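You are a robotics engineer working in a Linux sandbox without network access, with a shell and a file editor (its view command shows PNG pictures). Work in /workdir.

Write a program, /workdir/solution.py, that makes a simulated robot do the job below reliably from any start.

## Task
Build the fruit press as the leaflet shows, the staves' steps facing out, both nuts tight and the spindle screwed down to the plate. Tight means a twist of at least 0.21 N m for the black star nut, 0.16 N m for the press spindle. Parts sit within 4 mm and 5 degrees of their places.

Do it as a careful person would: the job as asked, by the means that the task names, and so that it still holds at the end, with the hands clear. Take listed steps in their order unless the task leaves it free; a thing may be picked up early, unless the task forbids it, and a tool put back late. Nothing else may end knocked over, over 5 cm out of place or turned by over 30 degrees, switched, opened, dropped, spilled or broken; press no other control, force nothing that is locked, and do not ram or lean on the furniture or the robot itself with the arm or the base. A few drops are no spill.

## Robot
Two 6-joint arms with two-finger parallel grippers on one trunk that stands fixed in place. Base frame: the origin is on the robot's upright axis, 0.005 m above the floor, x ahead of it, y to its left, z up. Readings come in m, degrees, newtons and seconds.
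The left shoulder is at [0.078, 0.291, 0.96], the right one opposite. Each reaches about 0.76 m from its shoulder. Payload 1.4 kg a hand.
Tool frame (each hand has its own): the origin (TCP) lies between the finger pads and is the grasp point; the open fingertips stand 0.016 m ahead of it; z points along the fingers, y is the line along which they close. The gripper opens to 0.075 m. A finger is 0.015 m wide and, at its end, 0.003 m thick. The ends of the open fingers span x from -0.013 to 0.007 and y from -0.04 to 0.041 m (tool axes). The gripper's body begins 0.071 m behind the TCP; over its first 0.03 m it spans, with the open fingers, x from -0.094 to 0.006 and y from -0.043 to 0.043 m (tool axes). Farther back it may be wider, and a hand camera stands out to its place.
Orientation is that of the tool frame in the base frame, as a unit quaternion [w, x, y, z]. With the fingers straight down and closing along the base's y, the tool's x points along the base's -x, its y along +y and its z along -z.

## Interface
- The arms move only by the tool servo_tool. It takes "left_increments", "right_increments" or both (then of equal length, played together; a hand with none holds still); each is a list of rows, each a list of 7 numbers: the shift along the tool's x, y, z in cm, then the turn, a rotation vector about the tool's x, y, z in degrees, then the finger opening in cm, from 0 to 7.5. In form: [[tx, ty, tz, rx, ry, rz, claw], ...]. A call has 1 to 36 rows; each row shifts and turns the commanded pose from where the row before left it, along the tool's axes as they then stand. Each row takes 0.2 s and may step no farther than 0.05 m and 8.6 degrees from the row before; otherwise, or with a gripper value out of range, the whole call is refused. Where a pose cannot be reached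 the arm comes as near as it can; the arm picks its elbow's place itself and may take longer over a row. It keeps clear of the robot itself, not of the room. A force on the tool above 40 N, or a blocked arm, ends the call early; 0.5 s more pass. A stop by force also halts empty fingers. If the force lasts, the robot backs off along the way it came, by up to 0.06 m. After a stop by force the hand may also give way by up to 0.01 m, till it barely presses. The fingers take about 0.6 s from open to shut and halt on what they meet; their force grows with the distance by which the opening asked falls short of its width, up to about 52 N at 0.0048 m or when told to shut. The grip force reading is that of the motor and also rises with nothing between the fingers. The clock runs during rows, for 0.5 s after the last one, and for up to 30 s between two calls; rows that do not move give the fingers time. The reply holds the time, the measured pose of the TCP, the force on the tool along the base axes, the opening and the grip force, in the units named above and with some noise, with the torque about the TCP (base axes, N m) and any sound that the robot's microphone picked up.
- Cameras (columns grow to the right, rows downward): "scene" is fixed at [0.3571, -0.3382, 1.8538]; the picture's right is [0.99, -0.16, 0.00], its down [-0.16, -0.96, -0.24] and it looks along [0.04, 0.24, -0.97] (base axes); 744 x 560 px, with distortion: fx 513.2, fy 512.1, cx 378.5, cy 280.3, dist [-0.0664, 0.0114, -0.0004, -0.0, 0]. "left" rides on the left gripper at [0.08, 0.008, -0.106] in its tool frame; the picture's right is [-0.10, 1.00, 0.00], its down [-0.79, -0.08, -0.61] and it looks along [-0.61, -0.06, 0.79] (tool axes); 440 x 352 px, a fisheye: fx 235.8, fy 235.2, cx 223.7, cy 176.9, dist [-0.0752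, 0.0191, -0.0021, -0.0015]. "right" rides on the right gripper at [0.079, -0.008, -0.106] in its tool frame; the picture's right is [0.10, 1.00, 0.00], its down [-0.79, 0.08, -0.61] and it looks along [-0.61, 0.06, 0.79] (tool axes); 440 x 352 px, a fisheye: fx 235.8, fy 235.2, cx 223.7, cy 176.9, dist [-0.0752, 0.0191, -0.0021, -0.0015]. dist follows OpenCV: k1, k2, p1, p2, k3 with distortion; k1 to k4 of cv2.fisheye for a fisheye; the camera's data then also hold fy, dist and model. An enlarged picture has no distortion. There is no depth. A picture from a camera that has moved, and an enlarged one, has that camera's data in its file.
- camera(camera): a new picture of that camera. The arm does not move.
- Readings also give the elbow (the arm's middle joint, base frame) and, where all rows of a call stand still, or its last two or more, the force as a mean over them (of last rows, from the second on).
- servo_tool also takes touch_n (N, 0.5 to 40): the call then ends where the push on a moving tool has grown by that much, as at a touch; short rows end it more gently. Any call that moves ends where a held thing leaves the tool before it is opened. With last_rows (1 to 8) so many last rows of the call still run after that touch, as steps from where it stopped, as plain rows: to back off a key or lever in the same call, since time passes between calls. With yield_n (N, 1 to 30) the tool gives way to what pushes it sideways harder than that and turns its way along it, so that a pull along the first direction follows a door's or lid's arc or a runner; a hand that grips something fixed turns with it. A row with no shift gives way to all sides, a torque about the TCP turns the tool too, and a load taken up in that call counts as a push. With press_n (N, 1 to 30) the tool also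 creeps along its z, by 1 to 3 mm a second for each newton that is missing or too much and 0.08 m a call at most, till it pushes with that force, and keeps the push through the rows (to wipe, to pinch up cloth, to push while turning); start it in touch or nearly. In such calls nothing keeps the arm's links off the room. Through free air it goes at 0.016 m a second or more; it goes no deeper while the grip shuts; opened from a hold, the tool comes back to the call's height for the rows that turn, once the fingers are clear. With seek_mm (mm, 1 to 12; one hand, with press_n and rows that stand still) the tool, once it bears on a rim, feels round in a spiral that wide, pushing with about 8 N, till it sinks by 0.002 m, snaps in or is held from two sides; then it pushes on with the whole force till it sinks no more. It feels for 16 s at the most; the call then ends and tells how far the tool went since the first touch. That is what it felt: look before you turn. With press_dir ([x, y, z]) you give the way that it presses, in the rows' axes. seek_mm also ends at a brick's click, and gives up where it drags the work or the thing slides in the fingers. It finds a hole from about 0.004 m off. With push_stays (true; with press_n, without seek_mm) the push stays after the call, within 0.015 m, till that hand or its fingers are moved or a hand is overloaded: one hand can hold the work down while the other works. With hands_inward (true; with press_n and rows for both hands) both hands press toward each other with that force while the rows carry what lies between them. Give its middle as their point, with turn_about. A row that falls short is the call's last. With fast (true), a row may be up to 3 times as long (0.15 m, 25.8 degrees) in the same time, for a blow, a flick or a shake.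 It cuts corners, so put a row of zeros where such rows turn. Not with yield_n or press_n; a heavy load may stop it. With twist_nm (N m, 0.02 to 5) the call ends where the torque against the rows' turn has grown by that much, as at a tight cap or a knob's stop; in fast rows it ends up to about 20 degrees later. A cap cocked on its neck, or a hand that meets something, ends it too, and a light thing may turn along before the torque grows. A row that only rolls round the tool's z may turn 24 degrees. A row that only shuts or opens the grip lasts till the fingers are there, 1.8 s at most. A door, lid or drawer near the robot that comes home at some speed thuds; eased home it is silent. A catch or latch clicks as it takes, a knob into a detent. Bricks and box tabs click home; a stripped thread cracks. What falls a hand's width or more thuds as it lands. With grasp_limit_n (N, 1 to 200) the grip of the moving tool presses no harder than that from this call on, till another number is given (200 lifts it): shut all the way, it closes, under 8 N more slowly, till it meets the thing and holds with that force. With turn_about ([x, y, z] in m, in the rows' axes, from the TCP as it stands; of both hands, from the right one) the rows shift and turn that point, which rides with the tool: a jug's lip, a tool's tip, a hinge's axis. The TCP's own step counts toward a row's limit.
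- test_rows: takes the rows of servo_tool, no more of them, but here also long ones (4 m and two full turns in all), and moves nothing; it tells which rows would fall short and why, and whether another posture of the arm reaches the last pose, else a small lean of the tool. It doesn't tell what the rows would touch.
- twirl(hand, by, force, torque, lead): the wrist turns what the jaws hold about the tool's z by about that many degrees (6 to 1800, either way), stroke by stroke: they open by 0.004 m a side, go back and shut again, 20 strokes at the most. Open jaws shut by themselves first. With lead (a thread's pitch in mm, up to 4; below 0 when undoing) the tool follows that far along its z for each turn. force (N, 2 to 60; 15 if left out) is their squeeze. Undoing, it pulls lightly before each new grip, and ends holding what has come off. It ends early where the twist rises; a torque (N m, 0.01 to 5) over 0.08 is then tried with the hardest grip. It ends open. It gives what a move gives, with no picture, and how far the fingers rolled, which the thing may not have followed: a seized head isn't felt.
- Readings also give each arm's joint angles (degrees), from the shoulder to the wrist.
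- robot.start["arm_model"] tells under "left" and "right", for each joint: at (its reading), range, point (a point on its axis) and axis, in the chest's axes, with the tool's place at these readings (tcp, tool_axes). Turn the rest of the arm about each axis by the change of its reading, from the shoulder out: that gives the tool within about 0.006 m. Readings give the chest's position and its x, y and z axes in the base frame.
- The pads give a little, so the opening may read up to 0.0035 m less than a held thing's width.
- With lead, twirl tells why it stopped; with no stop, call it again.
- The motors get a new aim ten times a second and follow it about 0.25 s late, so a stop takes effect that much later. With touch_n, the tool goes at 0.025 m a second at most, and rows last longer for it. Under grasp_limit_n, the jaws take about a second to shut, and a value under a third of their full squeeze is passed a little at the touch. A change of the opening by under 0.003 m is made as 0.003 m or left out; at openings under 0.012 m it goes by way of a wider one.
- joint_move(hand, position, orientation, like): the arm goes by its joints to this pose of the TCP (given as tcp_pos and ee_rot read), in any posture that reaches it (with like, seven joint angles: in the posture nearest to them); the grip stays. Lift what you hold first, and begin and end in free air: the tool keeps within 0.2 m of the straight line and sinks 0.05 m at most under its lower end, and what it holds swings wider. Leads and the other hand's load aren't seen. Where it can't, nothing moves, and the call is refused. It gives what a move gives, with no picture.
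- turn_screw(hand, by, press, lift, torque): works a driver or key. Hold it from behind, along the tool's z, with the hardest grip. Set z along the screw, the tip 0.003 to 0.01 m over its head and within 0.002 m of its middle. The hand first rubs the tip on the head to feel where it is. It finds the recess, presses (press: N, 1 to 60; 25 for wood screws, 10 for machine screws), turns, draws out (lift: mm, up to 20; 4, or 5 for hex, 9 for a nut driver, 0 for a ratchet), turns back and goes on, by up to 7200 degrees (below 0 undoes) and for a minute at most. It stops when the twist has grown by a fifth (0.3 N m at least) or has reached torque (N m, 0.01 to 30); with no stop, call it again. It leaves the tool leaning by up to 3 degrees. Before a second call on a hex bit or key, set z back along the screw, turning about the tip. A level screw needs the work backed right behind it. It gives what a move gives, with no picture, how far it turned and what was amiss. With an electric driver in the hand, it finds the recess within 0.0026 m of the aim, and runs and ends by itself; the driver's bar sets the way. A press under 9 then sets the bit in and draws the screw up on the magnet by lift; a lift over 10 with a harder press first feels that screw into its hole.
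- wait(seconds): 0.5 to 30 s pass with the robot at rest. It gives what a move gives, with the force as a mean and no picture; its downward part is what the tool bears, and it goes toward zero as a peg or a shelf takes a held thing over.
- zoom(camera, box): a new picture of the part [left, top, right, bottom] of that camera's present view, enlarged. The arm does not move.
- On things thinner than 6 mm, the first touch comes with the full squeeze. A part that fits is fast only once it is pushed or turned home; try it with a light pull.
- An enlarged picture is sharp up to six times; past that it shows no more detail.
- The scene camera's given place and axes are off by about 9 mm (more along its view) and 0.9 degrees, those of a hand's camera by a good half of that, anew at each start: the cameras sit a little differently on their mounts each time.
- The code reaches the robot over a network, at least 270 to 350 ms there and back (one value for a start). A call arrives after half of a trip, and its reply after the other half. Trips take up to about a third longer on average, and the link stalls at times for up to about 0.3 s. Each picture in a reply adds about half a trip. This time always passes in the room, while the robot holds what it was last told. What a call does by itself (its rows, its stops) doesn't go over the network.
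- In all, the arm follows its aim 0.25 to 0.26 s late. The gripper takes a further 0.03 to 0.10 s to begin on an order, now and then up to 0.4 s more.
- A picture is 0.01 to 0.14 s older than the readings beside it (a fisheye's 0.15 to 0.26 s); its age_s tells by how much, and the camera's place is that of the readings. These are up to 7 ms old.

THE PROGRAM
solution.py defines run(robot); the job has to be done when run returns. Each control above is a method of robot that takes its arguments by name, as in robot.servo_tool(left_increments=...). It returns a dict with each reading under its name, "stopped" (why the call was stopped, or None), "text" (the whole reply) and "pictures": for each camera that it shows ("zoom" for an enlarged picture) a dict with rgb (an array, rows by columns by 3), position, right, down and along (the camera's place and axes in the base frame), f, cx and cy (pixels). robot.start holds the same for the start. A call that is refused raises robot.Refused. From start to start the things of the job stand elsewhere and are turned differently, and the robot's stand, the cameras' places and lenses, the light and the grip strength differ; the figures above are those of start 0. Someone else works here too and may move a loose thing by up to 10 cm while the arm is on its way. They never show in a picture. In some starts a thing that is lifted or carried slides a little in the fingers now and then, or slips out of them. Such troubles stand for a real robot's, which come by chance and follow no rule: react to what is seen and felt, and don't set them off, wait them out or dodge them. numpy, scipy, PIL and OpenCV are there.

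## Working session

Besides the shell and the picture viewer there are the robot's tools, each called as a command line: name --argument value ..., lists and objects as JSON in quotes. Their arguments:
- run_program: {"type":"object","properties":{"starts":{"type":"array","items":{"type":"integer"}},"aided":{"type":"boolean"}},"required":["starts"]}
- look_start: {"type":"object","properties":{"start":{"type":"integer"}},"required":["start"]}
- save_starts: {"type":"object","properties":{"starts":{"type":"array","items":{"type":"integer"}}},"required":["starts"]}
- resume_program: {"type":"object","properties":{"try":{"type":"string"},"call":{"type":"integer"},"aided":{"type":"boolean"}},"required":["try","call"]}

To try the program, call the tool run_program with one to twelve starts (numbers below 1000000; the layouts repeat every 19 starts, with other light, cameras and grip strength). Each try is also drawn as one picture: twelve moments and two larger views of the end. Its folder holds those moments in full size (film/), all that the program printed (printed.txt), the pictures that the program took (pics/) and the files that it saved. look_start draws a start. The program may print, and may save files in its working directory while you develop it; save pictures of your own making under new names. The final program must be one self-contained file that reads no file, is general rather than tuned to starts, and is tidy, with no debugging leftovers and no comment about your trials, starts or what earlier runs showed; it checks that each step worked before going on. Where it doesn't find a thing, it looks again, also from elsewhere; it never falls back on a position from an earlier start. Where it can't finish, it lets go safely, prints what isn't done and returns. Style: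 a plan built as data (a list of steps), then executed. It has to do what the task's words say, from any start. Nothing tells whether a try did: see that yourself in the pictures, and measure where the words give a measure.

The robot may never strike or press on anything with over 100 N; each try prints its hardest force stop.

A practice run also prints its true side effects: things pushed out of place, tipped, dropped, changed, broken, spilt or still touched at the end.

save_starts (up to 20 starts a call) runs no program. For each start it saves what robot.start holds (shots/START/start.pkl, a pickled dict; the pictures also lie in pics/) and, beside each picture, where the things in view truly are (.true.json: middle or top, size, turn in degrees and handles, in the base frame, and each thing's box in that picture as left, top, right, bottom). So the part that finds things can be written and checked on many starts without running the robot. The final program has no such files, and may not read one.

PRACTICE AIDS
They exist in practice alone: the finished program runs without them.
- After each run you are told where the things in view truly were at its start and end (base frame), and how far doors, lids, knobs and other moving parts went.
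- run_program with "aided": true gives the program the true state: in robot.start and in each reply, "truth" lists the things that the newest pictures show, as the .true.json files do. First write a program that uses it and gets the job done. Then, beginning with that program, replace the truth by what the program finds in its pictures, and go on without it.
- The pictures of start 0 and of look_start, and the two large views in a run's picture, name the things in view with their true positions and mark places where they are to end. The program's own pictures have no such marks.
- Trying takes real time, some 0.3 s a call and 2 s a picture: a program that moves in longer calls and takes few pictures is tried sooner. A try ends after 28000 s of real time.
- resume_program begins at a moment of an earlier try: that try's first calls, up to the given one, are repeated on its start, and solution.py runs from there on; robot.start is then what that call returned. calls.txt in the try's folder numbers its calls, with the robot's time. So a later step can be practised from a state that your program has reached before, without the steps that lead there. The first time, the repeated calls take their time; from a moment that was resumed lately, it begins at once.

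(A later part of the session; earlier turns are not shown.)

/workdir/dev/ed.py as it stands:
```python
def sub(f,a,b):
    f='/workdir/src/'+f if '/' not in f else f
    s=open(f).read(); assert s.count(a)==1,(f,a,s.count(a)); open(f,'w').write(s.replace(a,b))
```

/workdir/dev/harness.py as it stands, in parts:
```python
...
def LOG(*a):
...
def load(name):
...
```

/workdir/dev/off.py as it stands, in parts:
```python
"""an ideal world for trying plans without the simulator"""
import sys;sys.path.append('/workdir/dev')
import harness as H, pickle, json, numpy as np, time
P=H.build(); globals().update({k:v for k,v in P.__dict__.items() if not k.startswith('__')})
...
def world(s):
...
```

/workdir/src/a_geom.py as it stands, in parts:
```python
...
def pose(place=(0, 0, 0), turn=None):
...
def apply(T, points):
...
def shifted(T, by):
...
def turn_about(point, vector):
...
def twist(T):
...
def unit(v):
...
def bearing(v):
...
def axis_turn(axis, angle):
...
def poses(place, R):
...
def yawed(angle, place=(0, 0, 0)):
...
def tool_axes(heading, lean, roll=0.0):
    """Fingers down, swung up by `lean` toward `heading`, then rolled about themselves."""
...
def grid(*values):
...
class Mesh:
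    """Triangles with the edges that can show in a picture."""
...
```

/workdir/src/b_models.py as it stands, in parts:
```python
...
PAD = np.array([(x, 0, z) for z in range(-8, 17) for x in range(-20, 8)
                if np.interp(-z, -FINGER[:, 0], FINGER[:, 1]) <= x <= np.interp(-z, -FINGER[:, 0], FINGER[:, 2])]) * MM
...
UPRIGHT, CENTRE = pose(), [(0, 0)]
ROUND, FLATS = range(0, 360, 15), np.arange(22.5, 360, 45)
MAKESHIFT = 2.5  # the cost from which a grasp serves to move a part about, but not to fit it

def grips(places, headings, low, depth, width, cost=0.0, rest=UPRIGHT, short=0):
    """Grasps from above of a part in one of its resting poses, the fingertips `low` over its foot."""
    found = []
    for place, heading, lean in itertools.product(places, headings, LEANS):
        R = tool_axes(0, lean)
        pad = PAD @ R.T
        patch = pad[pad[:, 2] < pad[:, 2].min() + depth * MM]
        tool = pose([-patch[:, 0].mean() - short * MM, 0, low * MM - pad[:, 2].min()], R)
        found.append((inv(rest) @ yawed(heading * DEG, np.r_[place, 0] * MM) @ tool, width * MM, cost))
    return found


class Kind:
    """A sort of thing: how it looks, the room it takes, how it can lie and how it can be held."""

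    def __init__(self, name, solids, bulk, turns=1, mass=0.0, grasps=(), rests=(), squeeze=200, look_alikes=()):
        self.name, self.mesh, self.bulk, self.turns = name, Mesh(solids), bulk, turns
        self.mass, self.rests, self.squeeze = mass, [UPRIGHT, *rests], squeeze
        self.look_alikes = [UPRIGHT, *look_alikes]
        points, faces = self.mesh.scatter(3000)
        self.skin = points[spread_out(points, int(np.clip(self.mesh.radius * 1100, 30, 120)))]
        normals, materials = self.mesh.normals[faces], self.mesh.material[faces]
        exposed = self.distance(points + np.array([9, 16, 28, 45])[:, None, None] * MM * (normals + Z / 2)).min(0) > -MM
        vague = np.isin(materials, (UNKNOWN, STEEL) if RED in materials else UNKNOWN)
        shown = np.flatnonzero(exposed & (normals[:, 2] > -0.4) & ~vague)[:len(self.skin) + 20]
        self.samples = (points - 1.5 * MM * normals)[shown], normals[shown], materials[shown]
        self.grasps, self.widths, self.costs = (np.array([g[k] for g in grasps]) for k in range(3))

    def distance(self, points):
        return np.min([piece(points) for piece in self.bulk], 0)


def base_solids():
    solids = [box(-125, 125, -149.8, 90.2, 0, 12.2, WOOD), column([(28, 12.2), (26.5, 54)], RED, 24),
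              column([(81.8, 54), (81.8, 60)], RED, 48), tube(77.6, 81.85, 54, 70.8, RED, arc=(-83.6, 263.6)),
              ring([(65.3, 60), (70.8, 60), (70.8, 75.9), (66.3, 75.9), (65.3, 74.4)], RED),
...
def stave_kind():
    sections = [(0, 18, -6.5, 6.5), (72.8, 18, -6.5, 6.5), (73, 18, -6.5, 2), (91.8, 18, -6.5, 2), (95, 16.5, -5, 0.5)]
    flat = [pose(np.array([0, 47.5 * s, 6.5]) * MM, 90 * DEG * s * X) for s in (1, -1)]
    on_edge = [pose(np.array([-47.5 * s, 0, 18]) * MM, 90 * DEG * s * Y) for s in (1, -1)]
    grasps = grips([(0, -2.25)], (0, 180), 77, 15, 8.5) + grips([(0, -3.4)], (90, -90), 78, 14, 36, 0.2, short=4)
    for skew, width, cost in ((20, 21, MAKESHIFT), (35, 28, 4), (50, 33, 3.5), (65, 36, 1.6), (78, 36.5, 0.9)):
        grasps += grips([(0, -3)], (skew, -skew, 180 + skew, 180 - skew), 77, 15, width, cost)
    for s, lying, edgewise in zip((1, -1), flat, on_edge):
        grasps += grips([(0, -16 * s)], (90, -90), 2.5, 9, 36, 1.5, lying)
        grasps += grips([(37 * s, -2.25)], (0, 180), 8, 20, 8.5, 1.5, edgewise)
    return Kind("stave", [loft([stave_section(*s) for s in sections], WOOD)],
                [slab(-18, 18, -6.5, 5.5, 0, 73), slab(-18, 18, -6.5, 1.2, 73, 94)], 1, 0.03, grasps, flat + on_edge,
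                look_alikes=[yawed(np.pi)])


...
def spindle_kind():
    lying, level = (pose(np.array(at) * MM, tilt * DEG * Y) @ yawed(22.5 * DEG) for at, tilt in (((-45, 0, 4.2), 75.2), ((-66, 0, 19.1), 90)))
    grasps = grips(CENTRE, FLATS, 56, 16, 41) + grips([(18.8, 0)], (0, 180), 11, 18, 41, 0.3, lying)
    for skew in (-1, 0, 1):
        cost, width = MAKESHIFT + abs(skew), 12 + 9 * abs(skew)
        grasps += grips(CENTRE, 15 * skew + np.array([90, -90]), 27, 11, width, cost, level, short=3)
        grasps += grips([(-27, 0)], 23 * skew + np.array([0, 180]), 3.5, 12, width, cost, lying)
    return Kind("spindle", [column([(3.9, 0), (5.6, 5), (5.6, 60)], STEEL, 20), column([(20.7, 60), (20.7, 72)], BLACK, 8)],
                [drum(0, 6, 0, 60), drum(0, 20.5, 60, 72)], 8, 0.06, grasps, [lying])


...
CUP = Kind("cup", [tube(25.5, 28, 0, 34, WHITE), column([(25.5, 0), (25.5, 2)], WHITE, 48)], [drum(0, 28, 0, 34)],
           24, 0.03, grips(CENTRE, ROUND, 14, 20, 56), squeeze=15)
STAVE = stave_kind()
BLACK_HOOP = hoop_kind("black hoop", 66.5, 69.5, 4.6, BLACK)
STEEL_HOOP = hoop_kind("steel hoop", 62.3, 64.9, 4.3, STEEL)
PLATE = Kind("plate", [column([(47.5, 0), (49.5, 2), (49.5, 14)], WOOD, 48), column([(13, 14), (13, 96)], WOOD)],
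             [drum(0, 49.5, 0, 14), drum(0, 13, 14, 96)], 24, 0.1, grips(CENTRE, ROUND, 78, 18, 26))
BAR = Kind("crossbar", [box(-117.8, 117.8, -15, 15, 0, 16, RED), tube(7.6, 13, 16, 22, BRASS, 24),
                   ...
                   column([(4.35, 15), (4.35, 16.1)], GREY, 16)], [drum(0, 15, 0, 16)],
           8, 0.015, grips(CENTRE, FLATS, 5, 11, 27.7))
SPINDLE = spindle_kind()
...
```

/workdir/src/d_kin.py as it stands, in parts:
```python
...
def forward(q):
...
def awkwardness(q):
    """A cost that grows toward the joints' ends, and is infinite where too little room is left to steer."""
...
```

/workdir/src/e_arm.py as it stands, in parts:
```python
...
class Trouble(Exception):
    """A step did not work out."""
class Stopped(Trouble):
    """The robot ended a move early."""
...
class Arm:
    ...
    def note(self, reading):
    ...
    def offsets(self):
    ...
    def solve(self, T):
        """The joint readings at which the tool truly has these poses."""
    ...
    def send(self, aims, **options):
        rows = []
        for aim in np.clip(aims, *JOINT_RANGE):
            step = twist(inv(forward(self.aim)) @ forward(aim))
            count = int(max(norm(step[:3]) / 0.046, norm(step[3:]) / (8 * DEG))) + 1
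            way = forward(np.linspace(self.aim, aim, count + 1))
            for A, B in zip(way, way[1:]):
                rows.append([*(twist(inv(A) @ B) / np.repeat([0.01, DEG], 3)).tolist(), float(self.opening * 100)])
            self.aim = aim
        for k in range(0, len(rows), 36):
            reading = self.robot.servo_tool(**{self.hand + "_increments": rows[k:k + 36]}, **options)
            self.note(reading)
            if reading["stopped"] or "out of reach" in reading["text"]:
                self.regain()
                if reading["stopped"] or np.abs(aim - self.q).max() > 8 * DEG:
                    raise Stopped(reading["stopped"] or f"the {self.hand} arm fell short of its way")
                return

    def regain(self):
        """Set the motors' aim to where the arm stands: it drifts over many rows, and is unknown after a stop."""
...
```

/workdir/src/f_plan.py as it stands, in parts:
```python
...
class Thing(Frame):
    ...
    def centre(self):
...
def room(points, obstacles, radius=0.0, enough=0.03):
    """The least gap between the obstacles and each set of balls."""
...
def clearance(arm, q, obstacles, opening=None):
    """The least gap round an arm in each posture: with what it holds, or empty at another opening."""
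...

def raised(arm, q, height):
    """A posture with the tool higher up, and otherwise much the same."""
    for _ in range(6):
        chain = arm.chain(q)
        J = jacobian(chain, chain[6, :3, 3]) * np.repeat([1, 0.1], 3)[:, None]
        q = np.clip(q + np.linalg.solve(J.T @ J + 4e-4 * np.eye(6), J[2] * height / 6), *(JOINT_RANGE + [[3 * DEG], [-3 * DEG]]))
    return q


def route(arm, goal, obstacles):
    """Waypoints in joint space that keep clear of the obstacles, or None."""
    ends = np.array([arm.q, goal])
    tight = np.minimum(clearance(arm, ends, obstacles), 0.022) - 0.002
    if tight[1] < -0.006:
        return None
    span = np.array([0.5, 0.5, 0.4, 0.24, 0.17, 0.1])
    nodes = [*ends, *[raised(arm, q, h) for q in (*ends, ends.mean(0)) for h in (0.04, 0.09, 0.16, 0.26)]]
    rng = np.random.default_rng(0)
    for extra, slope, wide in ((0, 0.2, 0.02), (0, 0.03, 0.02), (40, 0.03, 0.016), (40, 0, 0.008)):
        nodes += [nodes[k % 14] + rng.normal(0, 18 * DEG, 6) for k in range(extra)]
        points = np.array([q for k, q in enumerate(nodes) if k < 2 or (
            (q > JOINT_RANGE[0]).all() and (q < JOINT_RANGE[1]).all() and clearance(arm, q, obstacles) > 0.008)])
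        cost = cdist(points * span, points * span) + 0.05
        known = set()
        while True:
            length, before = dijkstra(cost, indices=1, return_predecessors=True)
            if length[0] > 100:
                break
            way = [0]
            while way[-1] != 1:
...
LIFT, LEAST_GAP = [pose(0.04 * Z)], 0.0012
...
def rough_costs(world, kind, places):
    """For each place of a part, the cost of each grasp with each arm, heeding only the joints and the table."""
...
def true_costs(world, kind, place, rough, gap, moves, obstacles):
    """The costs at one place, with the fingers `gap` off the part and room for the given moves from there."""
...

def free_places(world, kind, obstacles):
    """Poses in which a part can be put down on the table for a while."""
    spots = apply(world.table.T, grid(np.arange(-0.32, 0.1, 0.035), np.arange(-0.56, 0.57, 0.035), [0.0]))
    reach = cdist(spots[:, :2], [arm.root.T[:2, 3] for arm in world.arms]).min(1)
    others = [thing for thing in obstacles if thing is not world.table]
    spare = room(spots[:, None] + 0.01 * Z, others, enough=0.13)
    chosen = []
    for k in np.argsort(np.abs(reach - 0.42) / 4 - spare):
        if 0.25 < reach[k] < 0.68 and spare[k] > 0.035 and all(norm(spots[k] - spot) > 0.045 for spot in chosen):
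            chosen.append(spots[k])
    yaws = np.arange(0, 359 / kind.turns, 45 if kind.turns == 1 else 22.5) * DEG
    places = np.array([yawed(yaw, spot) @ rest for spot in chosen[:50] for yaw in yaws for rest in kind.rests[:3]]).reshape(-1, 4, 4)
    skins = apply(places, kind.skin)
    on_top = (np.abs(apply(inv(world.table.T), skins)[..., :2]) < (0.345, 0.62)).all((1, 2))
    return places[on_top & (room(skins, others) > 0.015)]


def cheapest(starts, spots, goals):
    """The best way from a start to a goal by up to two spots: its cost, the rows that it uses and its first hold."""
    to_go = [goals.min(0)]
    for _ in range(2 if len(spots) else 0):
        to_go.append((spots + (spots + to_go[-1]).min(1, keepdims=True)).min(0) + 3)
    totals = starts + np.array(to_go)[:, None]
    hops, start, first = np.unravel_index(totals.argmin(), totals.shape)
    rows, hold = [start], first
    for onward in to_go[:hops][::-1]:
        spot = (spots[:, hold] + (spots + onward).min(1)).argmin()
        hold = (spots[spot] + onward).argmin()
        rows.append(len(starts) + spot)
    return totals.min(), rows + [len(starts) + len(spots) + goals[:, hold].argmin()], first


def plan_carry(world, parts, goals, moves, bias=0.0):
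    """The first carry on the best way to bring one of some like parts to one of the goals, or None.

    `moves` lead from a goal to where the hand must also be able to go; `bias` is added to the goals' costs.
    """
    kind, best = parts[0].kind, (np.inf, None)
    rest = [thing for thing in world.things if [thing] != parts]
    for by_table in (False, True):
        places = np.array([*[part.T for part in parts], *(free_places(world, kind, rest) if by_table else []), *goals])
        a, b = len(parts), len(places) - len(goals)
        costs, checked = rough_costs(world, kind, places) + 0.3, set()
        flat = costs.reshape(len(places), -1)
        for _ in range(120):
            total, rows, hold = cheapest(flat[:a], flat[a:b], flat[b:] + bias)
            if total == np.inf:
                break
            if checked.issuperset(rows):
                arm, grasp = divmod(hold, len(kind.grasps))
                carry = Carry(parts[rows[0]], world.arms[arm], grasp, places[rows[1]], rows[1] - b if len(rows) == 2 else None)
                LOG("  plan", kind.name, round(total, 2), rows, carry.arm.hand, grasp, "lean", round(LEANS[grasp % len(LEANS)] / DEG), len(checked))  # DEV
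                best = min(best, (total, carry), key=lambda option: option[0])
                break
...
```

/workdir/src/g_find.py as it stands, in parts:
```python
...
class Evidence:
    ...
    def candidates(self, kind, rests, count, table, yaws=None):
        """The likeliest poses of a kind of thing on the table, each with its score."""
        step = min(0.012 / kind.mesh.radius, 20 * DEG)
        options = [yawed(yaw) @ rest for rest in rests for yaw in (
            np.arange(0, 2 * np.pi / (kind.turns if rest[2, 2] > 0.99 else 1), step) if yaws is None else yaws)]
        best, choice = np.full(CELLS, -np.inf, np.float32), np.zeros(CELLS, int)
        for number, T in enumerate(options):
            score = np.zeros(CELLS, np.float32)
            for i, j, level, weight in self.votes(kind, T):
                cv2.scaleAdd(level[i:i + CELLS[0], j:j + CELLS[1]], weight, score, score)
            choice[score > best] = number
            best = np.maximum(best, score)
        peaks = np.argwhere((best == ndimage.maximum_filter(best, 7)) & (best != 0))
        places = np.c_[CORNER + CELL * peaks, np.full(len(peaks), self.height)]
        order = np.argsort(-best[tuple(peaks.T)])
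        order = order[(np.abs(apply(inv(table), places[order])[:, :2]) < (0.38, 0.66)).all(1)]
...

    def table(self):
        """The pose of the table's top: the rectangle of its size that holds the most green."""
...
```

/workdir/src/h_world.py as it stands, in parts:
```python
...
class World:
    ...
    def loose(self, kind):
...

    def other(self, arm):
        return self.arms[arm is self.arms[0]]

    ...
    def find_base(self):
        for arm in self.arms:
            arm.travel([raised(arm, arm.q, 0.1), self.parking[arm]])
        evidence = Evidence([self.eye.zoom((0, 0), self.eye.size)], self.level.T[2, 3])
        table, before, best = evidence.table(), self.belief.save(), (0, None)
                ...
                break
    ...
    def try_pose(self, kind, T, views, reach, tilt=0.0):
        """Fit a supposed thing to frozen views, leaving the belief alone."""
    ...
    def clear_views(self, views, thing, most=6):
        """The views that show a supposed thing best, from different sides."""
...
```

```bash
cd /workdir && grep -rh "out of reach" runs/02[7-9]*/log.txt runs/030*/log.txt | head -2 | cut -c1-400; cat > dev/t.py <<'E'
import sys; sys.path.append('/workdir/dev')
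from ed import sub
sub('b_models.py','''    """A sort of thing: how it looks, the room it takes, how it can lie and how it can be held."""

    def __init__(self, name, solids, bulk, turns=1, mass=0.0, grasps=(), rests=(), squeeze=200, look_alikes=()):
        self.name, self.mesh, self.bulk, self.turns = name, Mesh(solids), bulk, turns
        self.mass, self.rests, self.squeeze = mass, [UPRIGHT, *rests], squeeze
        self.look_alikes = [UPRIGHT, *look_alikes]
''','''    """A sort of thing: how it looks, the room it takes, how it can lie and how it can be held.

    Half a turn about one of the axes `flips` leaves it looking much the same.
    """

    def __init__(self, name, solids, bulk, turns=1, mass=0.0, grasps=(), rests=(UPRIGHT,), squeeze=200, flips=()):
        self.name, self.mesh, self.bulk, self.turns = name, Mesh(solids), bulk, turns
        self.mass, self.rests, self.squeeze = mass, rests, squeeze
        self.look_alikes = [UPRIGHT, *[turn_about(self.mesh.centre, np.pi * axis) for axis in flips]]
''')
sub('b_models.py','''grasps, flat + on_edge,
                look_alikes=[yawed(np.pi)])''','''grasps,
                [UPRIGHT, *flat, *on_edge], flips=(X, Y, Z))''')
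sub('b_models.py','''    on_edge = [pose(np.array([-47.5 * s, 0, 18]) * MM, 90 * DEG * s * Y) for s in (1, -1)]
''','''    on_edge = [tipped(90 * s, -47.5 * s, 18) for s in (1, -1)]
''')
sub('b_models.py','''    lying, level = (pose(np.array(at) * MM, tilt * DEG * Y) @ yawed(22.5 * DEG) for at, tilt in (((-45, 0, 4.2), 75.2), ((-66, 0, 19.1), 90)))
''','''    lying, level = tipped(75.2, -45, 4.2, 22.5), tipped(90, -66, 19.1, 22.5)
''')
sub('b_models.py','''def grips(places''','''def tipped(degrees, x, z, spin=0.0):
    """A resting pose, tipped over about the y axis."""
    return pose(np.array([x, 0, z]) * MM, degrees * DEG * Y) @ yawed(spin * DEG)


def grips(places''')
sub('b_models.py','''           24, 0.03, grips(CENTRE, ROUND, 14, 20, 56), squeeze=15)''','''           24, 0.03, grips(CENTRE, ROUND, 14, 20, 56) + turning_grips(ROUND, 17, 56),
           [UPRIGHT, tipped(90, -17, 28), tipped(180, 0, 34)], 15, [Y])''')
sub('b_models.py','''24, 0.1, grips(CENTRE, ROUND, 78, 18, 26))''','''24, 0.1, grips(CENTRE, ROUND, 78, 18, 26),
             [UPRIGHT, tipped(66, -40, 39.5)])''')
sub('b_models.py','''           8, 0.015, grips(CENTRE, FLATS, 5, 11, 27.7))''','''           8, 0.015, grips(CENTRE, FLATS, 5, 11, 27.7) + turning_grips(FLATS, 9, 27.7),
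           [UPRIGHT, tipped(90, -8, 13.9, 22.5), tipped(180, 0, 16)], flips=[Y])''')
sub('b_models.py','''class Kind:''','''def turning_grips(headings, height, width):
    """Grasps from the side and from below, by which an upturned part can be turned over."""
    return [(poses(height * MM * Z, tool_axes(heading * DEG, lean * DEG)) @ pose(-13 * MM * Z), width * MM, MAKESHIFT)
            for heading in headings for lean in (-135, -120, -45, 135)]


class Kind:''')
sub('e_arm.py','''        rows = []
        for aim in np.clip(aims, *JOINT_RANGE):
            step = twist(inv(forward(self.aim)) @ forward(aim))
            count = int(max(norm(step[:3]) / 0.046, norm(step[3:]) / (8 * DEG))) + 1
            way = forward(np.linspace(self.aim, aim, count + 1))
            for A, B in zip(way, way[1:]):
                rows.append([*(twist(inv(A) @ B) / np.repeat([0.01, DEG], 3)).tolist(), float(self.opening * 100)])
            self.aim = aim
        for k in range(0, len(rows), 36):
            reading = self.robot.servo_tool(**{self.hand + "_increments": rows[k:k + 36]}, **options)
            self.note(reading)
            if reading["stopped"] or "out of reach" in reading["text"]:
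                self.regain()
                if reading["stopped"] or np.abs(aim - self.q).max() > 8 * DEG:
                    raise Stopped(reading["stopped"] or f"the {self.hand} arm fell short of its way")
                return
''','''        path = [self.aim]
        for aim in np.clip(aims, *JOINT_RANGE):
            step = twist(inv(forward(path[-1])) @ forward(aim))
            path += list(np.linspace(path[-1], aim, int(max(norm(step[:3]) / 0.046, norm(step[3:]) / (8 * DEG))) + 2)[1:])
        for k in range(0, len(path) - 1, 36):
            way = forward(np.array(path[k:k + 37]))
            rows = [[*(twist(step) / np.repeat([0.01, DEG], 3)).tolist(), self.opening * 100] for step in inv(way[:-1]) @ way[1:]]
            reading = self.robot.servo_tool(**{self.hand + "_increments": rows}, **options)
            self.aim = path[k + len(rows)]
            self.note(reading)
            short = np.abs(self.aim - self.q).max() > 12 * DEG
            if reading["stopped"] or short or "out of reach" in reading["text"]:
                self.regain()
                if reading["stopped"] or short or k + 37 < len(path):
                    raise Stopped(reading["stopped"] or f"the {self.hand} arm fell short of its way")
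''')
E
python dev/t.py; cat > dev/t.py <<'E'
from off import *
# how far can a stave's top be pinched with rolled fingers / at its near edge?
for s,at in ((18,(.75,-.01)),(7,(.79,-.1)),(13,(.78,.3))):
    w,_,_=H.load(f'/workdir/dev/sv/w{s}.pkl')
    t=min(w.loose(STAVE),key=lambda t:norm(t.T[:2,3]-at))
    for a in w.arms:
        c=apply(t.T,(0,-.002,.086)); b=bearing(c-a.root.T[:3,3]); best={}
        for short in (0,4,8,12,16):
            G=grid(b+np.arange(-30,31,5)*DEG,np.arange(40,91,4)*DEG,np.arange(-40,41,10)*DEG)
            R=tool_axes(*G.T); T=poses(c,R)@pose(-short*MM*Z); q=a.solve(T); aw=awkwardness(q); ok=np.isfinite(aw)
            if ok.any():
                cl=clearance(a,q[ok],[x for x in w.things if x is not t],.04); g=G[ok][cl>0]
                print(s,a.hand,short,ok.sum(),(cl>0).sum(),[(r,sorted(set((g[np.abs(g[:,2]/DEG-r)<1,1]/DEG).round().astype(int).tolist()))[::3]) for r in (-40,-20,0,20,40)],aw[ok][cl>0].min(initial=99).round(1))
E
python dev/t.py
```

```text
18 left 0 16 0 [(-40, []), (-20, []), (0, []), (20, []), (40, [])] 99.0
18 left 4 86 0 [(-40, []), (-20, []), (0, []), (20, []), (40, [])] 99.0
18 left 8 157 0 [(-40, []), (-20, []), (0, []), (20, []), (40, [])] 99.0
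18 left 12 224 1 [(-40, []), (-20, []), (0, [76]), (20, []), (40, [])] 2.8
18 left 16 288 6 [(-40, [76]), (-20, [76]), (0, [76]), (20, []), (40, [])] 1.5
18 right 0 387 0 [(-40, []), (-20, []), (0, []), (20, []), (40, [])] 99.0
18 right 4 435 0 [(-40, []), (-20, []), (0, []), (20, []), (40, [])] 99.0
18 right 8 502 0 [(-40, []), (-20, []), (0, []), (20, []), (40, [])] 99.0
18 right 12 546 0 [(-40, []), (-20, []), (0, []), (20, []), (40, [])] 99.0
18 right 16 598 1 [(-40, []), (-20, []), (0, []), (20, []), (40, [72])] 0.0
7 right 0 278 6 [(-40, [72, 84]), (-20, []), (0, []), (20, []), (40, [])] 0.2
7 right 4 339 8 [(-40, [72, 84]), (-20, []), (0, []), (20, []), (40, [])] 0.1
7 right 8 401 10 [(-40, [68, 80]), (-20, []), (0, []), (20, []), (40, [])] 0.0
7 right 12 457 11 [(-40, [68, 80]), (-20, [72]), (0, []), (20, []), (40, [])] 0.0
7 right 16 509 11 [(-40, [68, 80]), (-20, []), (0, []), (20, []), (40, [])] 0.0
13 left 0 786 210 [(-40, [60, 72]), (-20, [60, 72]), (0, [64, 76]), (20, [60, 72]), (40, [60, 72])] 0.0
13 left 4 823 266 [(-40, [60, 72, 84]), (-20, [60, 72]), (0, [60, 72]), (20, [60, 72]), (40, [56, 68])] 0.0
13 left 8 855 296 [(-40, [56, 68, 80]), (-20, [60, 72]), (0, [60, 72]), (20, [60, 72]), (40, [56, 68])] 0.0
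13 left 12 885 315 [(-40, [56, 68, 80]), (-20, [60, 72]), (0, [60, 72]), (20, [60, 72]), (40, [56, 68])] 0.0
13 left 16 916 348 [(-40, [56, 68, 80]), (-20, [56, 68]), (0, [60, 72]), (20, [56, 68]), (40, [56, 68])] 0.0
```

```bash
cd /workdir && cat > dev/t.py <<'E'
import sys; sys.path.append('/workdir/dev')
from ed import sub
sub('b_models.py','''        grasps += grips([(0, -3)], (skew, -skew, 180 + skew, 180 - skew), 77, 15, width, cost)
''','''        grasps += grips([(0, -3)], (skew, -skew, 180 + skew, 180 - skew), 77, 15, width, cost)
    grasps += grips([(0, -2.25)], [turn + skew for turn in (0, 180) for skew in range(-30, 31, 10)], 77, 15, 18, 4, short=14)
''')
sub('b_models.py','''8, 0.06, grasps, [lying])''','''8, 0.06, grasps, [lying, tipped(180, 0, 72)])''')
sub('b_models.py','''    for skew in (-1, 0, 1):
        cost, width''','''    grasps += turning_grips(FLATS, 14, 11.2)
    for skew in (-1, 0, 1):
        cost, width''')
sub('f_plan.py','''def free_places(world, kind, obstacles):
    """Poses in which a part can be put down on the table for a while."""
''','''def free_places(world, kind, obstacles, rests):
    """Poses in which a part can be put down on the table for a while."""
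''')
sub('f_plan.py','''    yaws = np.arange(0, 359 / kind.turns, 45 if kind.turns == 1 else 22.5) * DEG
    places = np.array([yawed(yaw, spot) @ rest for spot in chosen[:50] for yaw in yaws for rest in kind.rests[:3]]).reshape(-1, 4, 4)
''','''    turns = np.array([T for rest in rests for T in kind.yaws(rest, (22.5 if kind.turns == 2 else 45) * DEG)])
    places = np.array([shifted(turns, spot) for spot in chosen[:50]]).reshape(-1, 4, 4)
''')
sub('b_models.py','''    def distance(self, points):
        return np.min([piece(points) for piece in self.bulk], 0)
''','''    def distance(self, points):
        return np.min([piece(points) for piece in self.bulk], 0)

    def yaws(self, rest, step):
        """A resting pose, turned about the upright in all ways that look different."""
        return yawed(np.arange(0, 359 * DEG / (self.turns if abs(rest[2, 2]) > 0.999 else 1), step)) @ rest
''')
sub('f_plan.py','''*(free_places(world, kind, rest) if by_table else [])''','''*(free_places(world, kind, rest, kind.rests[:3]) if by_table else [])''')
sub('f_plan.py','''        flat = costs.reshape(len(places), -1)
''','''        flat, unsteady = costs.reshape(len(places), -1), unsteadiness(kind, places[a:b])[:, None]
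''')
sub('f_plan.py','''cheapest(flat[:a], flat[a:b], flat[b:] + bias)''','''cheapest(flat[:a], flat[a:b] + unsteady / 2, flat[b:] + bias)''')
sub('f_plan.py','''def cheapest(starts''','''def unsteadiness(kind, places):
    """A cost for putting a part down other than in its usual resting pose."""
    alike = np.abs(places[:, None, 2, 2] - np.array(kind.rests)[:, 2, 2]) < 1e-3
    return 8.0 - 3 * alike[:, 0] - 5 * alike.any(1)


def place_aside(world, arm, wish=None, shun=None):
    """Where to put the held part down: as wished if the hand can, else where it is handy and far from the point `shun`."""
    kind, obstacles = arm.held.kind, world.obstacles(arm)

    def postures(places):
        return arm.solve(np.array([places, shifted(places, 0.04 * Z)]) @ inv(arm.held.local))

    def possible(place):
        q = postures(place)
        return awkwardness(q).max() < np.inf and clearance(arm, q, obstacles, min(arm.width + 0.016, WIDE_OPEN)).min() > -0.0015

    if wish is not None and possible(wish):
        return wish
    hanging = pose(turn=tool_axes(0, 20 * DEG)) @ arm.held.local
    hanging[2, 3] -= min(apply(hanging, kind.skin)[:, 2].min(), -0.02)
    places = free_places(world, kind, obstacles, [*kind.rests[:3], hanging])
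    costs = unsteadiness(kind, places) + np.minimum(rough_costs(world, kind, places), 6).min(2).mean(1)
    if shun is not None:
        costs += 60 * np.maximum(0.3 - norm((places[:, :3, 3] - shun)[:, :2], axis=1), 0)
    places = (places[:, None] @ yawed(np.arange(kind.turns) * 2 * np.pi / kind.turns)).reshape(-1, 4, 4)
    costs = np.repeat(costs, kind.turns) + awkwardness(postures(places)).max(0)
    for place in filter(possible, places[np.argsort(costs)[:1500]]):
        return place
    raise Trouble(f"there is no room to put the {kind.name} down")


def pick_costs(world, thing, shift=0.0, without=None):
    """The cost of picking a part up with each arm and grasp, were it shifted or were another thing gone."""
    T, others = shifted(thing.T, shift), [other for other in world.at_rest() if other not in (thing, without)]
    return true_costs(world, thing.kind, T, rough_costs(world, thing.kind, T[None])[0], 0.005, LIFT, others)


def cheapest(starts''')
sub('f_plan.py','''def raised(arm, q, height):
    """A posture with the tool higher up, and otherwise much the same."""
''','''def displaced(arm, q, shift):
    """A posture with the tool shifted, and otherwise much the same."""
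''')
sub('f_plan.py','J[2] * height / 6)','shift @ J[:3] / 6)')
sub('f_plan.py','''    nodes = [*ends, *[raised(arm, q, h) for q in (*ends, ends.mean(0)) for h in (0.04, 0.09, 0.16, 0.26)]]
''','''    nodes = [*ends, *[displaced(arm, q, h * Z) for q in (*ends, ends.mean(0)) for h in (0.04, 0.09, 0.16, 0.26)]]
''')
sub('f_plan.py','''        nodes += [nodes[k % 14] + rng.normal(0, 18 * DEG, 6) for k in range(extra)]
''','''        nodes += [nodes[k % 14] + rng.normal(0, 18 * DEG, 6) for k in range(extra)]
        nodes += [displaced(arm, arm.q, np.r_[aside, h]) for aside in rng.uniform(-0.15, 0.15, (extra // 2, 2)) for h in (0, 0.16)]
''')
sub('h_world.py','raised(arm, arm.q, 0.1)','displaced(arm, arm.q, 0.1 * Z)')
open('/workdir/src/f_plan.py','a').write('''

Drag = namedtuple("Drag", "cost arm hook start slack shift")


def slides(world, thing):
    """The free, straight slides over the table that bring a part nearer to hand, each with a cost for where it ends."""
    def cost(shift):
        return min(pick_costs(world, thing, shift).min(), 8) + 30 * max(world.reach(thing.centre() + shift) - 0.55, 0)

    skin, others = thing.skin(), [other for other in world.at_rest() if other not in (thing, world.table)]
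    least, now, options = min(room(skin, others) - 0.001, 0.005), cost(0.0), []
    for way in axis_turn(2, np.arange(0, 360, 10) * DEG)[:, :, 0]:
        shifts = np.arange(0.01, 0.165, 0.01)[:, None] * way
        count = np.cumprod(room(skin + shifts[:, None], others) > least).sum()
        options += sorted(((cost(shift), shift) for shift in shifts[1:count][::-2]), key=lambda option: option[0])[:1]
    return sorted((option for option in options if option[0] < now - 0.5), key=lambda option: option[0])


def plan_drag(world, thing, arms, rake=None):
    """The best way to drag a part with the shut fingers, or with the plate held in the pose `rake`; None if there is none."""
    others = [other for other in world.at_rest() if other not in (thing, world.table) and (rake is None or other.kind is not PLATE)]
    blade = PAD[PAD[:, 2] > 0.0155] if rake is None else apply(rake, np.vstack([PLATE.mesh.points[48:144], PLATE.skin]))
    radii, best = np.r_[BALL_RADIUS, np.zeros(len(blade))], None
    for (cost, shift), arm in itertools.product(slides(world, thing), arms):
        if best and best.cost < cost + 1:
            break
        way = unit(shift)
        line = np.r_[thing.centre()[:2], world.table.T[2, 3] + 0.003] + np.arange(-0.13, 0.13, 0.001)[:, None] * way
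        solid = room(line[:, None] + 0.005 * Z, [thing]) < 0
        entry = line[np.flatnonzero(solid[1:] & ~solid[:-1]).max(initial=0)]
        heading, lean, roll, slack, aside = grid(range(-30, 31, 10), range(24, 85, 6), range(-100, 101, 25), (8, 16, 26, 40), (0, -32, 32)).T
        R = tool_axes(bearing(entry - arm.root.T[:3, 3]) + heading * DEG, lean * DEG, roll * DEG)
        hook = blade[(R[:, 2] @ blade.T).argmin(1)]
        start = poses(entry + MM * (np.outer(aside, np.cross(way, Z)) - np.outer(slack, way)), R) @ poses(-hook, np.eye(3))
        pull = shift + MM * np.outer(slack, way)
        q = arm.solve(np.array([shifted(start, by) for by in (0, 0.02 * Z, 0.04 * Z, pull / 3, 2 * pull / 3, pull, pull + 0.04 * Z)]))
        total = cost + awkwardness(q).max(0) + slack / 20 + 2 * (aside != 0)
        order = np.argsort(total)[:(total < (best.cost if best else np.inf)).sum()]
        for some in np.array_split(order, len(order) // 100 + 1):
            chain = arm.chain(q[:, some])
            balls = np.concatenate([arm.balls(chain, 0.0 if rake is None else PLATE.widths[0]), apply(chain[6], blade)], -2)
            free = ((room(balls, others, radii, 0.005).min(0) > 0.003) & (room(balls[:3], [thing], radii, 0.005).min(0) > 0.003)
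                    & (room(balls[0], [world.table], radii + 0.008 * (radii > 0.01), 0.005) > -0.001))
            steps = np.arange(0, 0.03, 0.001)
            touches = ((k, room(each + steps[:, None, None] * way, [thing], radii) < 0) for k, each in zip(some[free], balls[0, free]))
            k, touch = next((option for option in touches if option[1].any()), (None, None))
            if k is not None:
                best = Drag(total[k], arm, hook[k], start[k], steps[touch.argmax()] * way, shift)
                LOG("  drag", arm.hand, rake is not None, total[k], cost, shift / MM, heading[k], lean[k], roll[k], slack[k], aside[k], q[0, k] / DEG)  # DEV
                break
    return best
''')
sub('h_world.py','''    def other(self, arm):''','''    def at_rest(self):
        return [thing for thing in self.things if all(thing is not arm.held for arm in self.arms)]

    def reach(self, point):
        return min(norm((point - arm.root.T[:3, 3])[:2]) for arm in self.arms)

    def other(self, arm):''')
sub('g_find.py','''        options = [yawed(yaw) @ rest for rest in rests for yaw in (
            np.arange(0, 2 * np.pi / (kind.turns if rest[2, 2] > 0.99 else 1), step) if yaws is None else yaws)]
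''','''        options = [T for rest in rests for T in (kind.yaws(rest, step) if yaws is None else yawed(yaws) @ rest)]
''')
E
python dev/t.py; cat > dev/t2.py <<'E'
from off import *
from multiprocessing import Pool
def one(a):
    s,k=a; k=globals()[k]; out=[]; P.LOG=lambda *a:out.append(' '.join(str(np.round(x,1)) if not isinstance(x,(str,bool)) else str(x) for x in a))
    w,_,_=H.load(f'/workdir/dev/sv/w{s}.pkl'); t0=time.time()
    far=sorted(w.loose(k),key=lambda t:-w.reach(t.centre()))[0]
    for t,p in zip([t for t in w.loose(STAVE) if t is not far],POCKETS): t.put(w.base.T@p,w.base)
    o=f'{s} {k.name} {w.reach(far.centre()):.2f} pick {pick_costs(w,far).min():.1f} '+str([(round(float(c),1),int(bearing(x)/DEG),int(norm(x)*1e3)) for c,x in slides(w,far)[:5]])
    for rake in (None,inv(PLATE.grasps[4])):
        out.clear(); plan_drag(w,far,w.arms,rake); o+='\n   '+(out[-1] if out else 'none')
    return o+' %.0fs'%(time.time()-t0)
for o in Pool(2).map(one,[(5,'BLACK_HOOP'),(6,'BLACK_HOOP'),(7,'BLACK_HOOP'),(15,'BLACK_HOOP'),(8,'BLACK_HOOP'),(12,'BLACK_HOOP'),(13,'STEEL_HOOP'),(5,'STEEL_HOOP'),(8,'STAVE'),(7,'STAVE')],1): print(o)
E
python dev/t2.py
```

```text
5 black hoop 0.71 pick inf [(2.2, 180, 99), (2.2, 170, 99), (2.2, -170, 99), (2.3, 150, 110), (2.4, 160, 99)]
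     drag left False 4.0 2.7 [-90.  107.2   0. ] -20 48 50 26 0 [ 1.5 75.  52.5  5.1 13.7 59.9]
     drag left True 3.0 2.2 [-100.    0.    0.] 0 48 50 16 0 [-4.4 53.7 75.2  2.4 -2.  45.3] 16s
6 black hoop 0.73 pick inf [(1.9, -160, 130), (2.8, -170, 99), (3.9, 170, 69), (3.9, 180, 80), (4.0, -149, 60)]
     drag right False 4.3 2.8 [-98.5 -17.4   0. ] -10 42 75 26 0 [13.4 77.7 43.2 17.5  5.1 77.3]
     drag right True 2.7 1.9 [-122.2  -44.5    0. ] 0 48 25 16 0 [13.5 58.7 60.8 12.9 -0.8 20.8] 7s
7 black hoop 0.75 pick inf [(12.5, 160, 50), (12.6, 170, 49), (12.7, 180, 50), (12.9, 150, 40), (12.9, 119, 50)]
   none
     drag left True 13.3 12.5 [-47.   17.1   0. ] -10 48 -100 16 0 [-15.   64.3  56.6  12.1  11.2 -87.2] 62s
15 black hoop 0.74 pick inf [(5.1, 170, 89), (6.4, 160, 60), (6.4, 180, 69), (11.4, 150, 80), (11.6, 140, 80)]
     drag left False 10.2 6.4 [-70.   0.   0.] 10 48 -50 26 0 [-17.5  87.3  26.4  21.9  -3.6 -56.3]
     drag left True 5.9 5.1 [-88.6  15.6   0. ] 0 48 -75 16 0 [-14.7  61.5  61.9  11.9   5.1 -73.4] 13s
8 black hoop 0.84 pick inf [(6.5, 110, 160), (13.6, -150, 160), (13.7, -160, 130), (14.0, -140, 160), (14.4, -130, 160)]
   none
     drag left True 9.1 6.5 [-54.7 150.4   0. ] -10 78 75 40 0 [-12.9  88.7  38.9 -25.3   6.5  75.3] 5s
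12 black hoop 0.87 pick inf [(12.9, -170, 160), (13.1, 180, 160), (13.1, -160, 150), (13.4, 160, 160), (13.4, 150, 160)]
   none
   none 18s
13 steel hoop 0.72 pick inf [(3.4, -140, 99), (4.2, -160, 69), (4.3, -150, 69), (6.0, -170, 60), (11.4, 180, 60)]
     drag right False 15.2 12.5 [-17.1 -47.    0. ] -10 48 75 40 0 [ 3.9 81.6 37.4 12.7  7.3 83.3]
     drag right True 4.2 3.4 [-76.6 -64.3   0. ] 30 54 0 16 0 [ -2.7  62.2  55.   14.4 -29.7 -23.4] 27s
5 steel hoop 0.65 pick 1.7 [(1.6, -109, 140), (1.7, -120, 110), (1.8, -130, 80), (2.2, -100, 160), (2.9, 130, 60)]
     drag right False 2.0 1.6 [ -47.9 -131.6    0. ] -20 42 -75 8 0 [ 12.7  72.8  55.7  15.   18.6 -56.6]
     drag right True 2.8 1.8 [-51.4 -61.3   0. ] 30 36 -25 16 0 [  2.9  60.7  51.3  37.6 -18.4 -55.8] 4s
8 stave 0.79 pick inf [(3.4, 160, 160), (3.4, 150, 160), (3.5, 170, 160), (3.6, 140, 160), (3.8, 180, 160)]
   none
     drag left True 8.6 3.4 [-150.4   54.7    0. ] -10 78 100 16 -32 [-26.   96.   27.5 -21.2   6.7 100.2] 21s
7 stave 0.79 pick inf [(2.9, 150, 160), (3.2, 160, 140), (3.3, 140, 160), (3.7, -160, 140), (3.9, 130, 160)]
   none
     drag left True 5.5 3.7 [-131.6  -47.9    0. ] 0 78 75 26 0 [-11.5  87.4  39.8 -25.6  -4.3  75.5] 6s
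```

```bash
cd /workdir && cat > dev/t3.py <<'E'
from off import *
w,_,_=H.load(f'/workdir/dev/sv/w12.pkl')
for t,p in zip(w.loose(STAVE),POCKETS): t.put(w.base.T@p,w.base)
t=w.loose(BLACK_HOOP)[0]
for a in w.arms:
  d=(t.T-a.root.T)[:3,3]; print(a.hand,norm(d[:2]),d[2],a.offsets()/DEG)
  for gi,extra in ((0,0),(2,0),(4,0),(6,0),(8,0),(4,.006)):
    rake=inv(PLATE.grasps[gi]@pose(-extra*Z)); blade=apply(rake,PLATE.mesh.points[48:144])
    lean,roll,r=grid(range(50,100,2),range(-110,111,10),np.arange(.76,.86,.002)).T
    R=tool_axes(bearing(d),lean*DEG,roll*DEG); hook=blade[(R[:,2]@blade.T).argmin(1)]
    p=a.root.T[:3,3]+np.outer(r,unit(d*(1,1,0)))+(d[2]+.003)*Z
    q=a.solve(poses(p,R)@poses(-hook,np.eye(3))); ok=np.flatnonzero(np.isfinite(awkwardness(q)))
    ok=ok[clearance(a,q[ok],[x for x in w.things if x is not t],.026)>.003]
    if len(ok): k=ok[np.argmax(r[ok]-.001*awkwardness(q[ok]))]; print('  ',LEANS[gi]/DEG,extra,r[k],lean[k],roll[k],q[k]/DEG)
E
python dev/t3.py
```

```text
left 0.8897712143192288 -0.22168428604035273 [-0.05  0.44  0.32  2.12 -1.69 -1.12]
   -24.0 0 0.8380000000000001 80.0 -70.0 [-22.44  96.59  26.13 -24.93   2.04 -69.18]
   -12.0 0 0.8420000000000001 84.0 -70.0 [-20.68  97.67  27.64 -31.51   3.76 -68.99]
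   0.0 0 0.8400000000000001 84.0 -70.0 [-18.9   96.81  27.92 -30.92   5.53 -68.79]
   12.0 0 0.8380000000000001 82.0 -100.0 [-17.46  98.63  27.13 -29.95   6.97 -98.44]
   24.0 0 0.8340000000000001 76.0 -110.0 [ -15.73   96.8    26.75  -21.69    8.58 -107.45]
   0.0 0.006 0.8480000000000001 86.0 -70.0 [-18.9   99.5   24.9  -32.6    5.53 -68.92]
right 0.8705768451093284 -0.22245194425216808 [-0.23  0.5   0.35 -1.57 -2.56  1.36]
   12.0 0 0.812 68.0 -80.0 [ 23.13  88.01  27.1   -1.37   7.73 -78.96]
   24.0 0 0.8280000000000001 72.0 -110.0 [  24.82   92.46   30.77  -13.58    9.54 -108.78]
```

```bash
cd /workdir && cat > dev/t3.py <<'E'
from off import *
from multiprocessing import Pool
import resource
P.LOG=lambda *a:None
def one(s):
    w0,views,_=H.load(f'/workdir/dev/sv/{s}.pkl'); w,_,_=H.load(f'/workdir/dev/sv/w{s}.pkl'); out=[]
    scene=[v for v in views if v.camera.T[2,3]>1.5]
    for t in [t for t in w.things if t.kind in dict(STOCK)]:
        w.things.remove(t); vs=w.clear_views(views,t)
        r=[w.try_pose(t.kind,t.T@f,vs,.003)[0] for f in t.kind.look_alikes] if len(t.kind.look_alikes)>1 else []
        a=w.try_pose(t.kind,t.T,scene,.004); b=w.try_pose(t.kind,shifted(t.T,(.03,.03,0)),scene,.004)
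        out.append((t.kind.name,[x.quality for x in r],[x.quality*x.count for x in r],a[0],norm(a[1].centre()-t.centre())*1e3,b[0])); w.things.append(t)
    return out,len(views),len(scene),[tuple(v.size) for v in (views[0],scene[0])],resource.getrusage(0).ru_maxrss//1024
R=Pool(2).map(one,range(0,19),1); print([r[1:] for r in R[:2]]); R=sum([r[0] for r in R],[])
pc=lambda x:np.percentile(x,[0,5,50,95,100],axis=0).T
for k,_ in STOCK:
    r=[x for x in R if x[0]==k.name]; g=[x for x in r if x[3].count>25]
    print(k.name,len(r),len(g),'scene q',pc([x[3].quality for x in g]),'mm',pc([x[4] for x in g])[2:],'absent',pc([x[5].quality for x in g])[2:])
    if r[0][1]: q=np.array([x[1] for x in r]); h=np.array([x[2] for x in r]); print('    flip dq',*pc(q[:,:1]-q[:,1:]),'hits ratio',*pc(h[:,1:2]/h[:,:1]))
E
python dev/t3.py
```

```text
[(25, 6, [(np.int64(440), np.int64(440)), (np.int64(744), np.int64(564))], 163), (26, 6, [(np.int64(440), np.int64(440)), (np.int64(744), np.int64(564))], 166)]
rack 19 18 scene q [0.68 0.71 0.76 0.8  0.81] mm [1.42 2.66 2.92] absent [0.22 0.49 0.53]
crossbar 17 17 scene q [0.63 0.65 0.77 0.83 0.86] mm [1.47 1.92 2.25] absent [0.04 0.47 0.48]
plate 19 19 scene q [0.82 0.83 0.85 0.86 0.86] mm [1.05 1.75 2.01] absent [0.07 0.1  0.15]
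spindle holder 19 19 scene q [0.79 0.8  0.82 0.85 0.85] mm [1.4  2.19 2.41] absent [0.11 0.21 0.3 ]
black hoop 19 19 scene q [0.76 0.81 0.84 0.86 0.87] mm [1.04 2.28 3.01] absent [0.12 0.21 0.22]
stave 152 145 scene q [0.75 0.78 0.82 0.85 0.86] mm [0.81 1.97 2.25] absent [0.03 0.18 0.77]
    flip dq [-0.    0.03  0.08  0.15  0.3 ] [-0.02  0.04  0.09  0.16  0.21] [0.01 0.05 0.12 0.19 0.28] hits ratio [0.62 0.71 0.83 0.94 1.  ]
cup 19 19 scene q [0.83 0.84 0.85 0.87 0.88] mm [0.75 1.41 1.72] absent [0.11 0.19 0.21]
    flip dq [-0.09 -0.02 -0.01  0.    0.  ] hits ratio [0.89 0.89 0.99 1.12 1.16]
steel hoop 19 19 scene q [0.8  0.85 0.87 0.88 0.88] mm [1.4  2.86 5.08] absent [0.24 0.3  0.34]
spindle 19 19 scene q [0.71 0.72 0.78 0.86 0.86] mm [1.07 1.83 1.85] absent [0.15 0.33 0.37]
nut 38 37 scene q [0.66 0.69 0.74 0.8  0.83] mm [0.84 1.86 2.26] absent [0.05 0.23 0.34]
    flip dq [-0.09 -0.06 -0.01  0.03  0.04] hits ratio [0.69 0.7  0.77 0.83 0.85]
```

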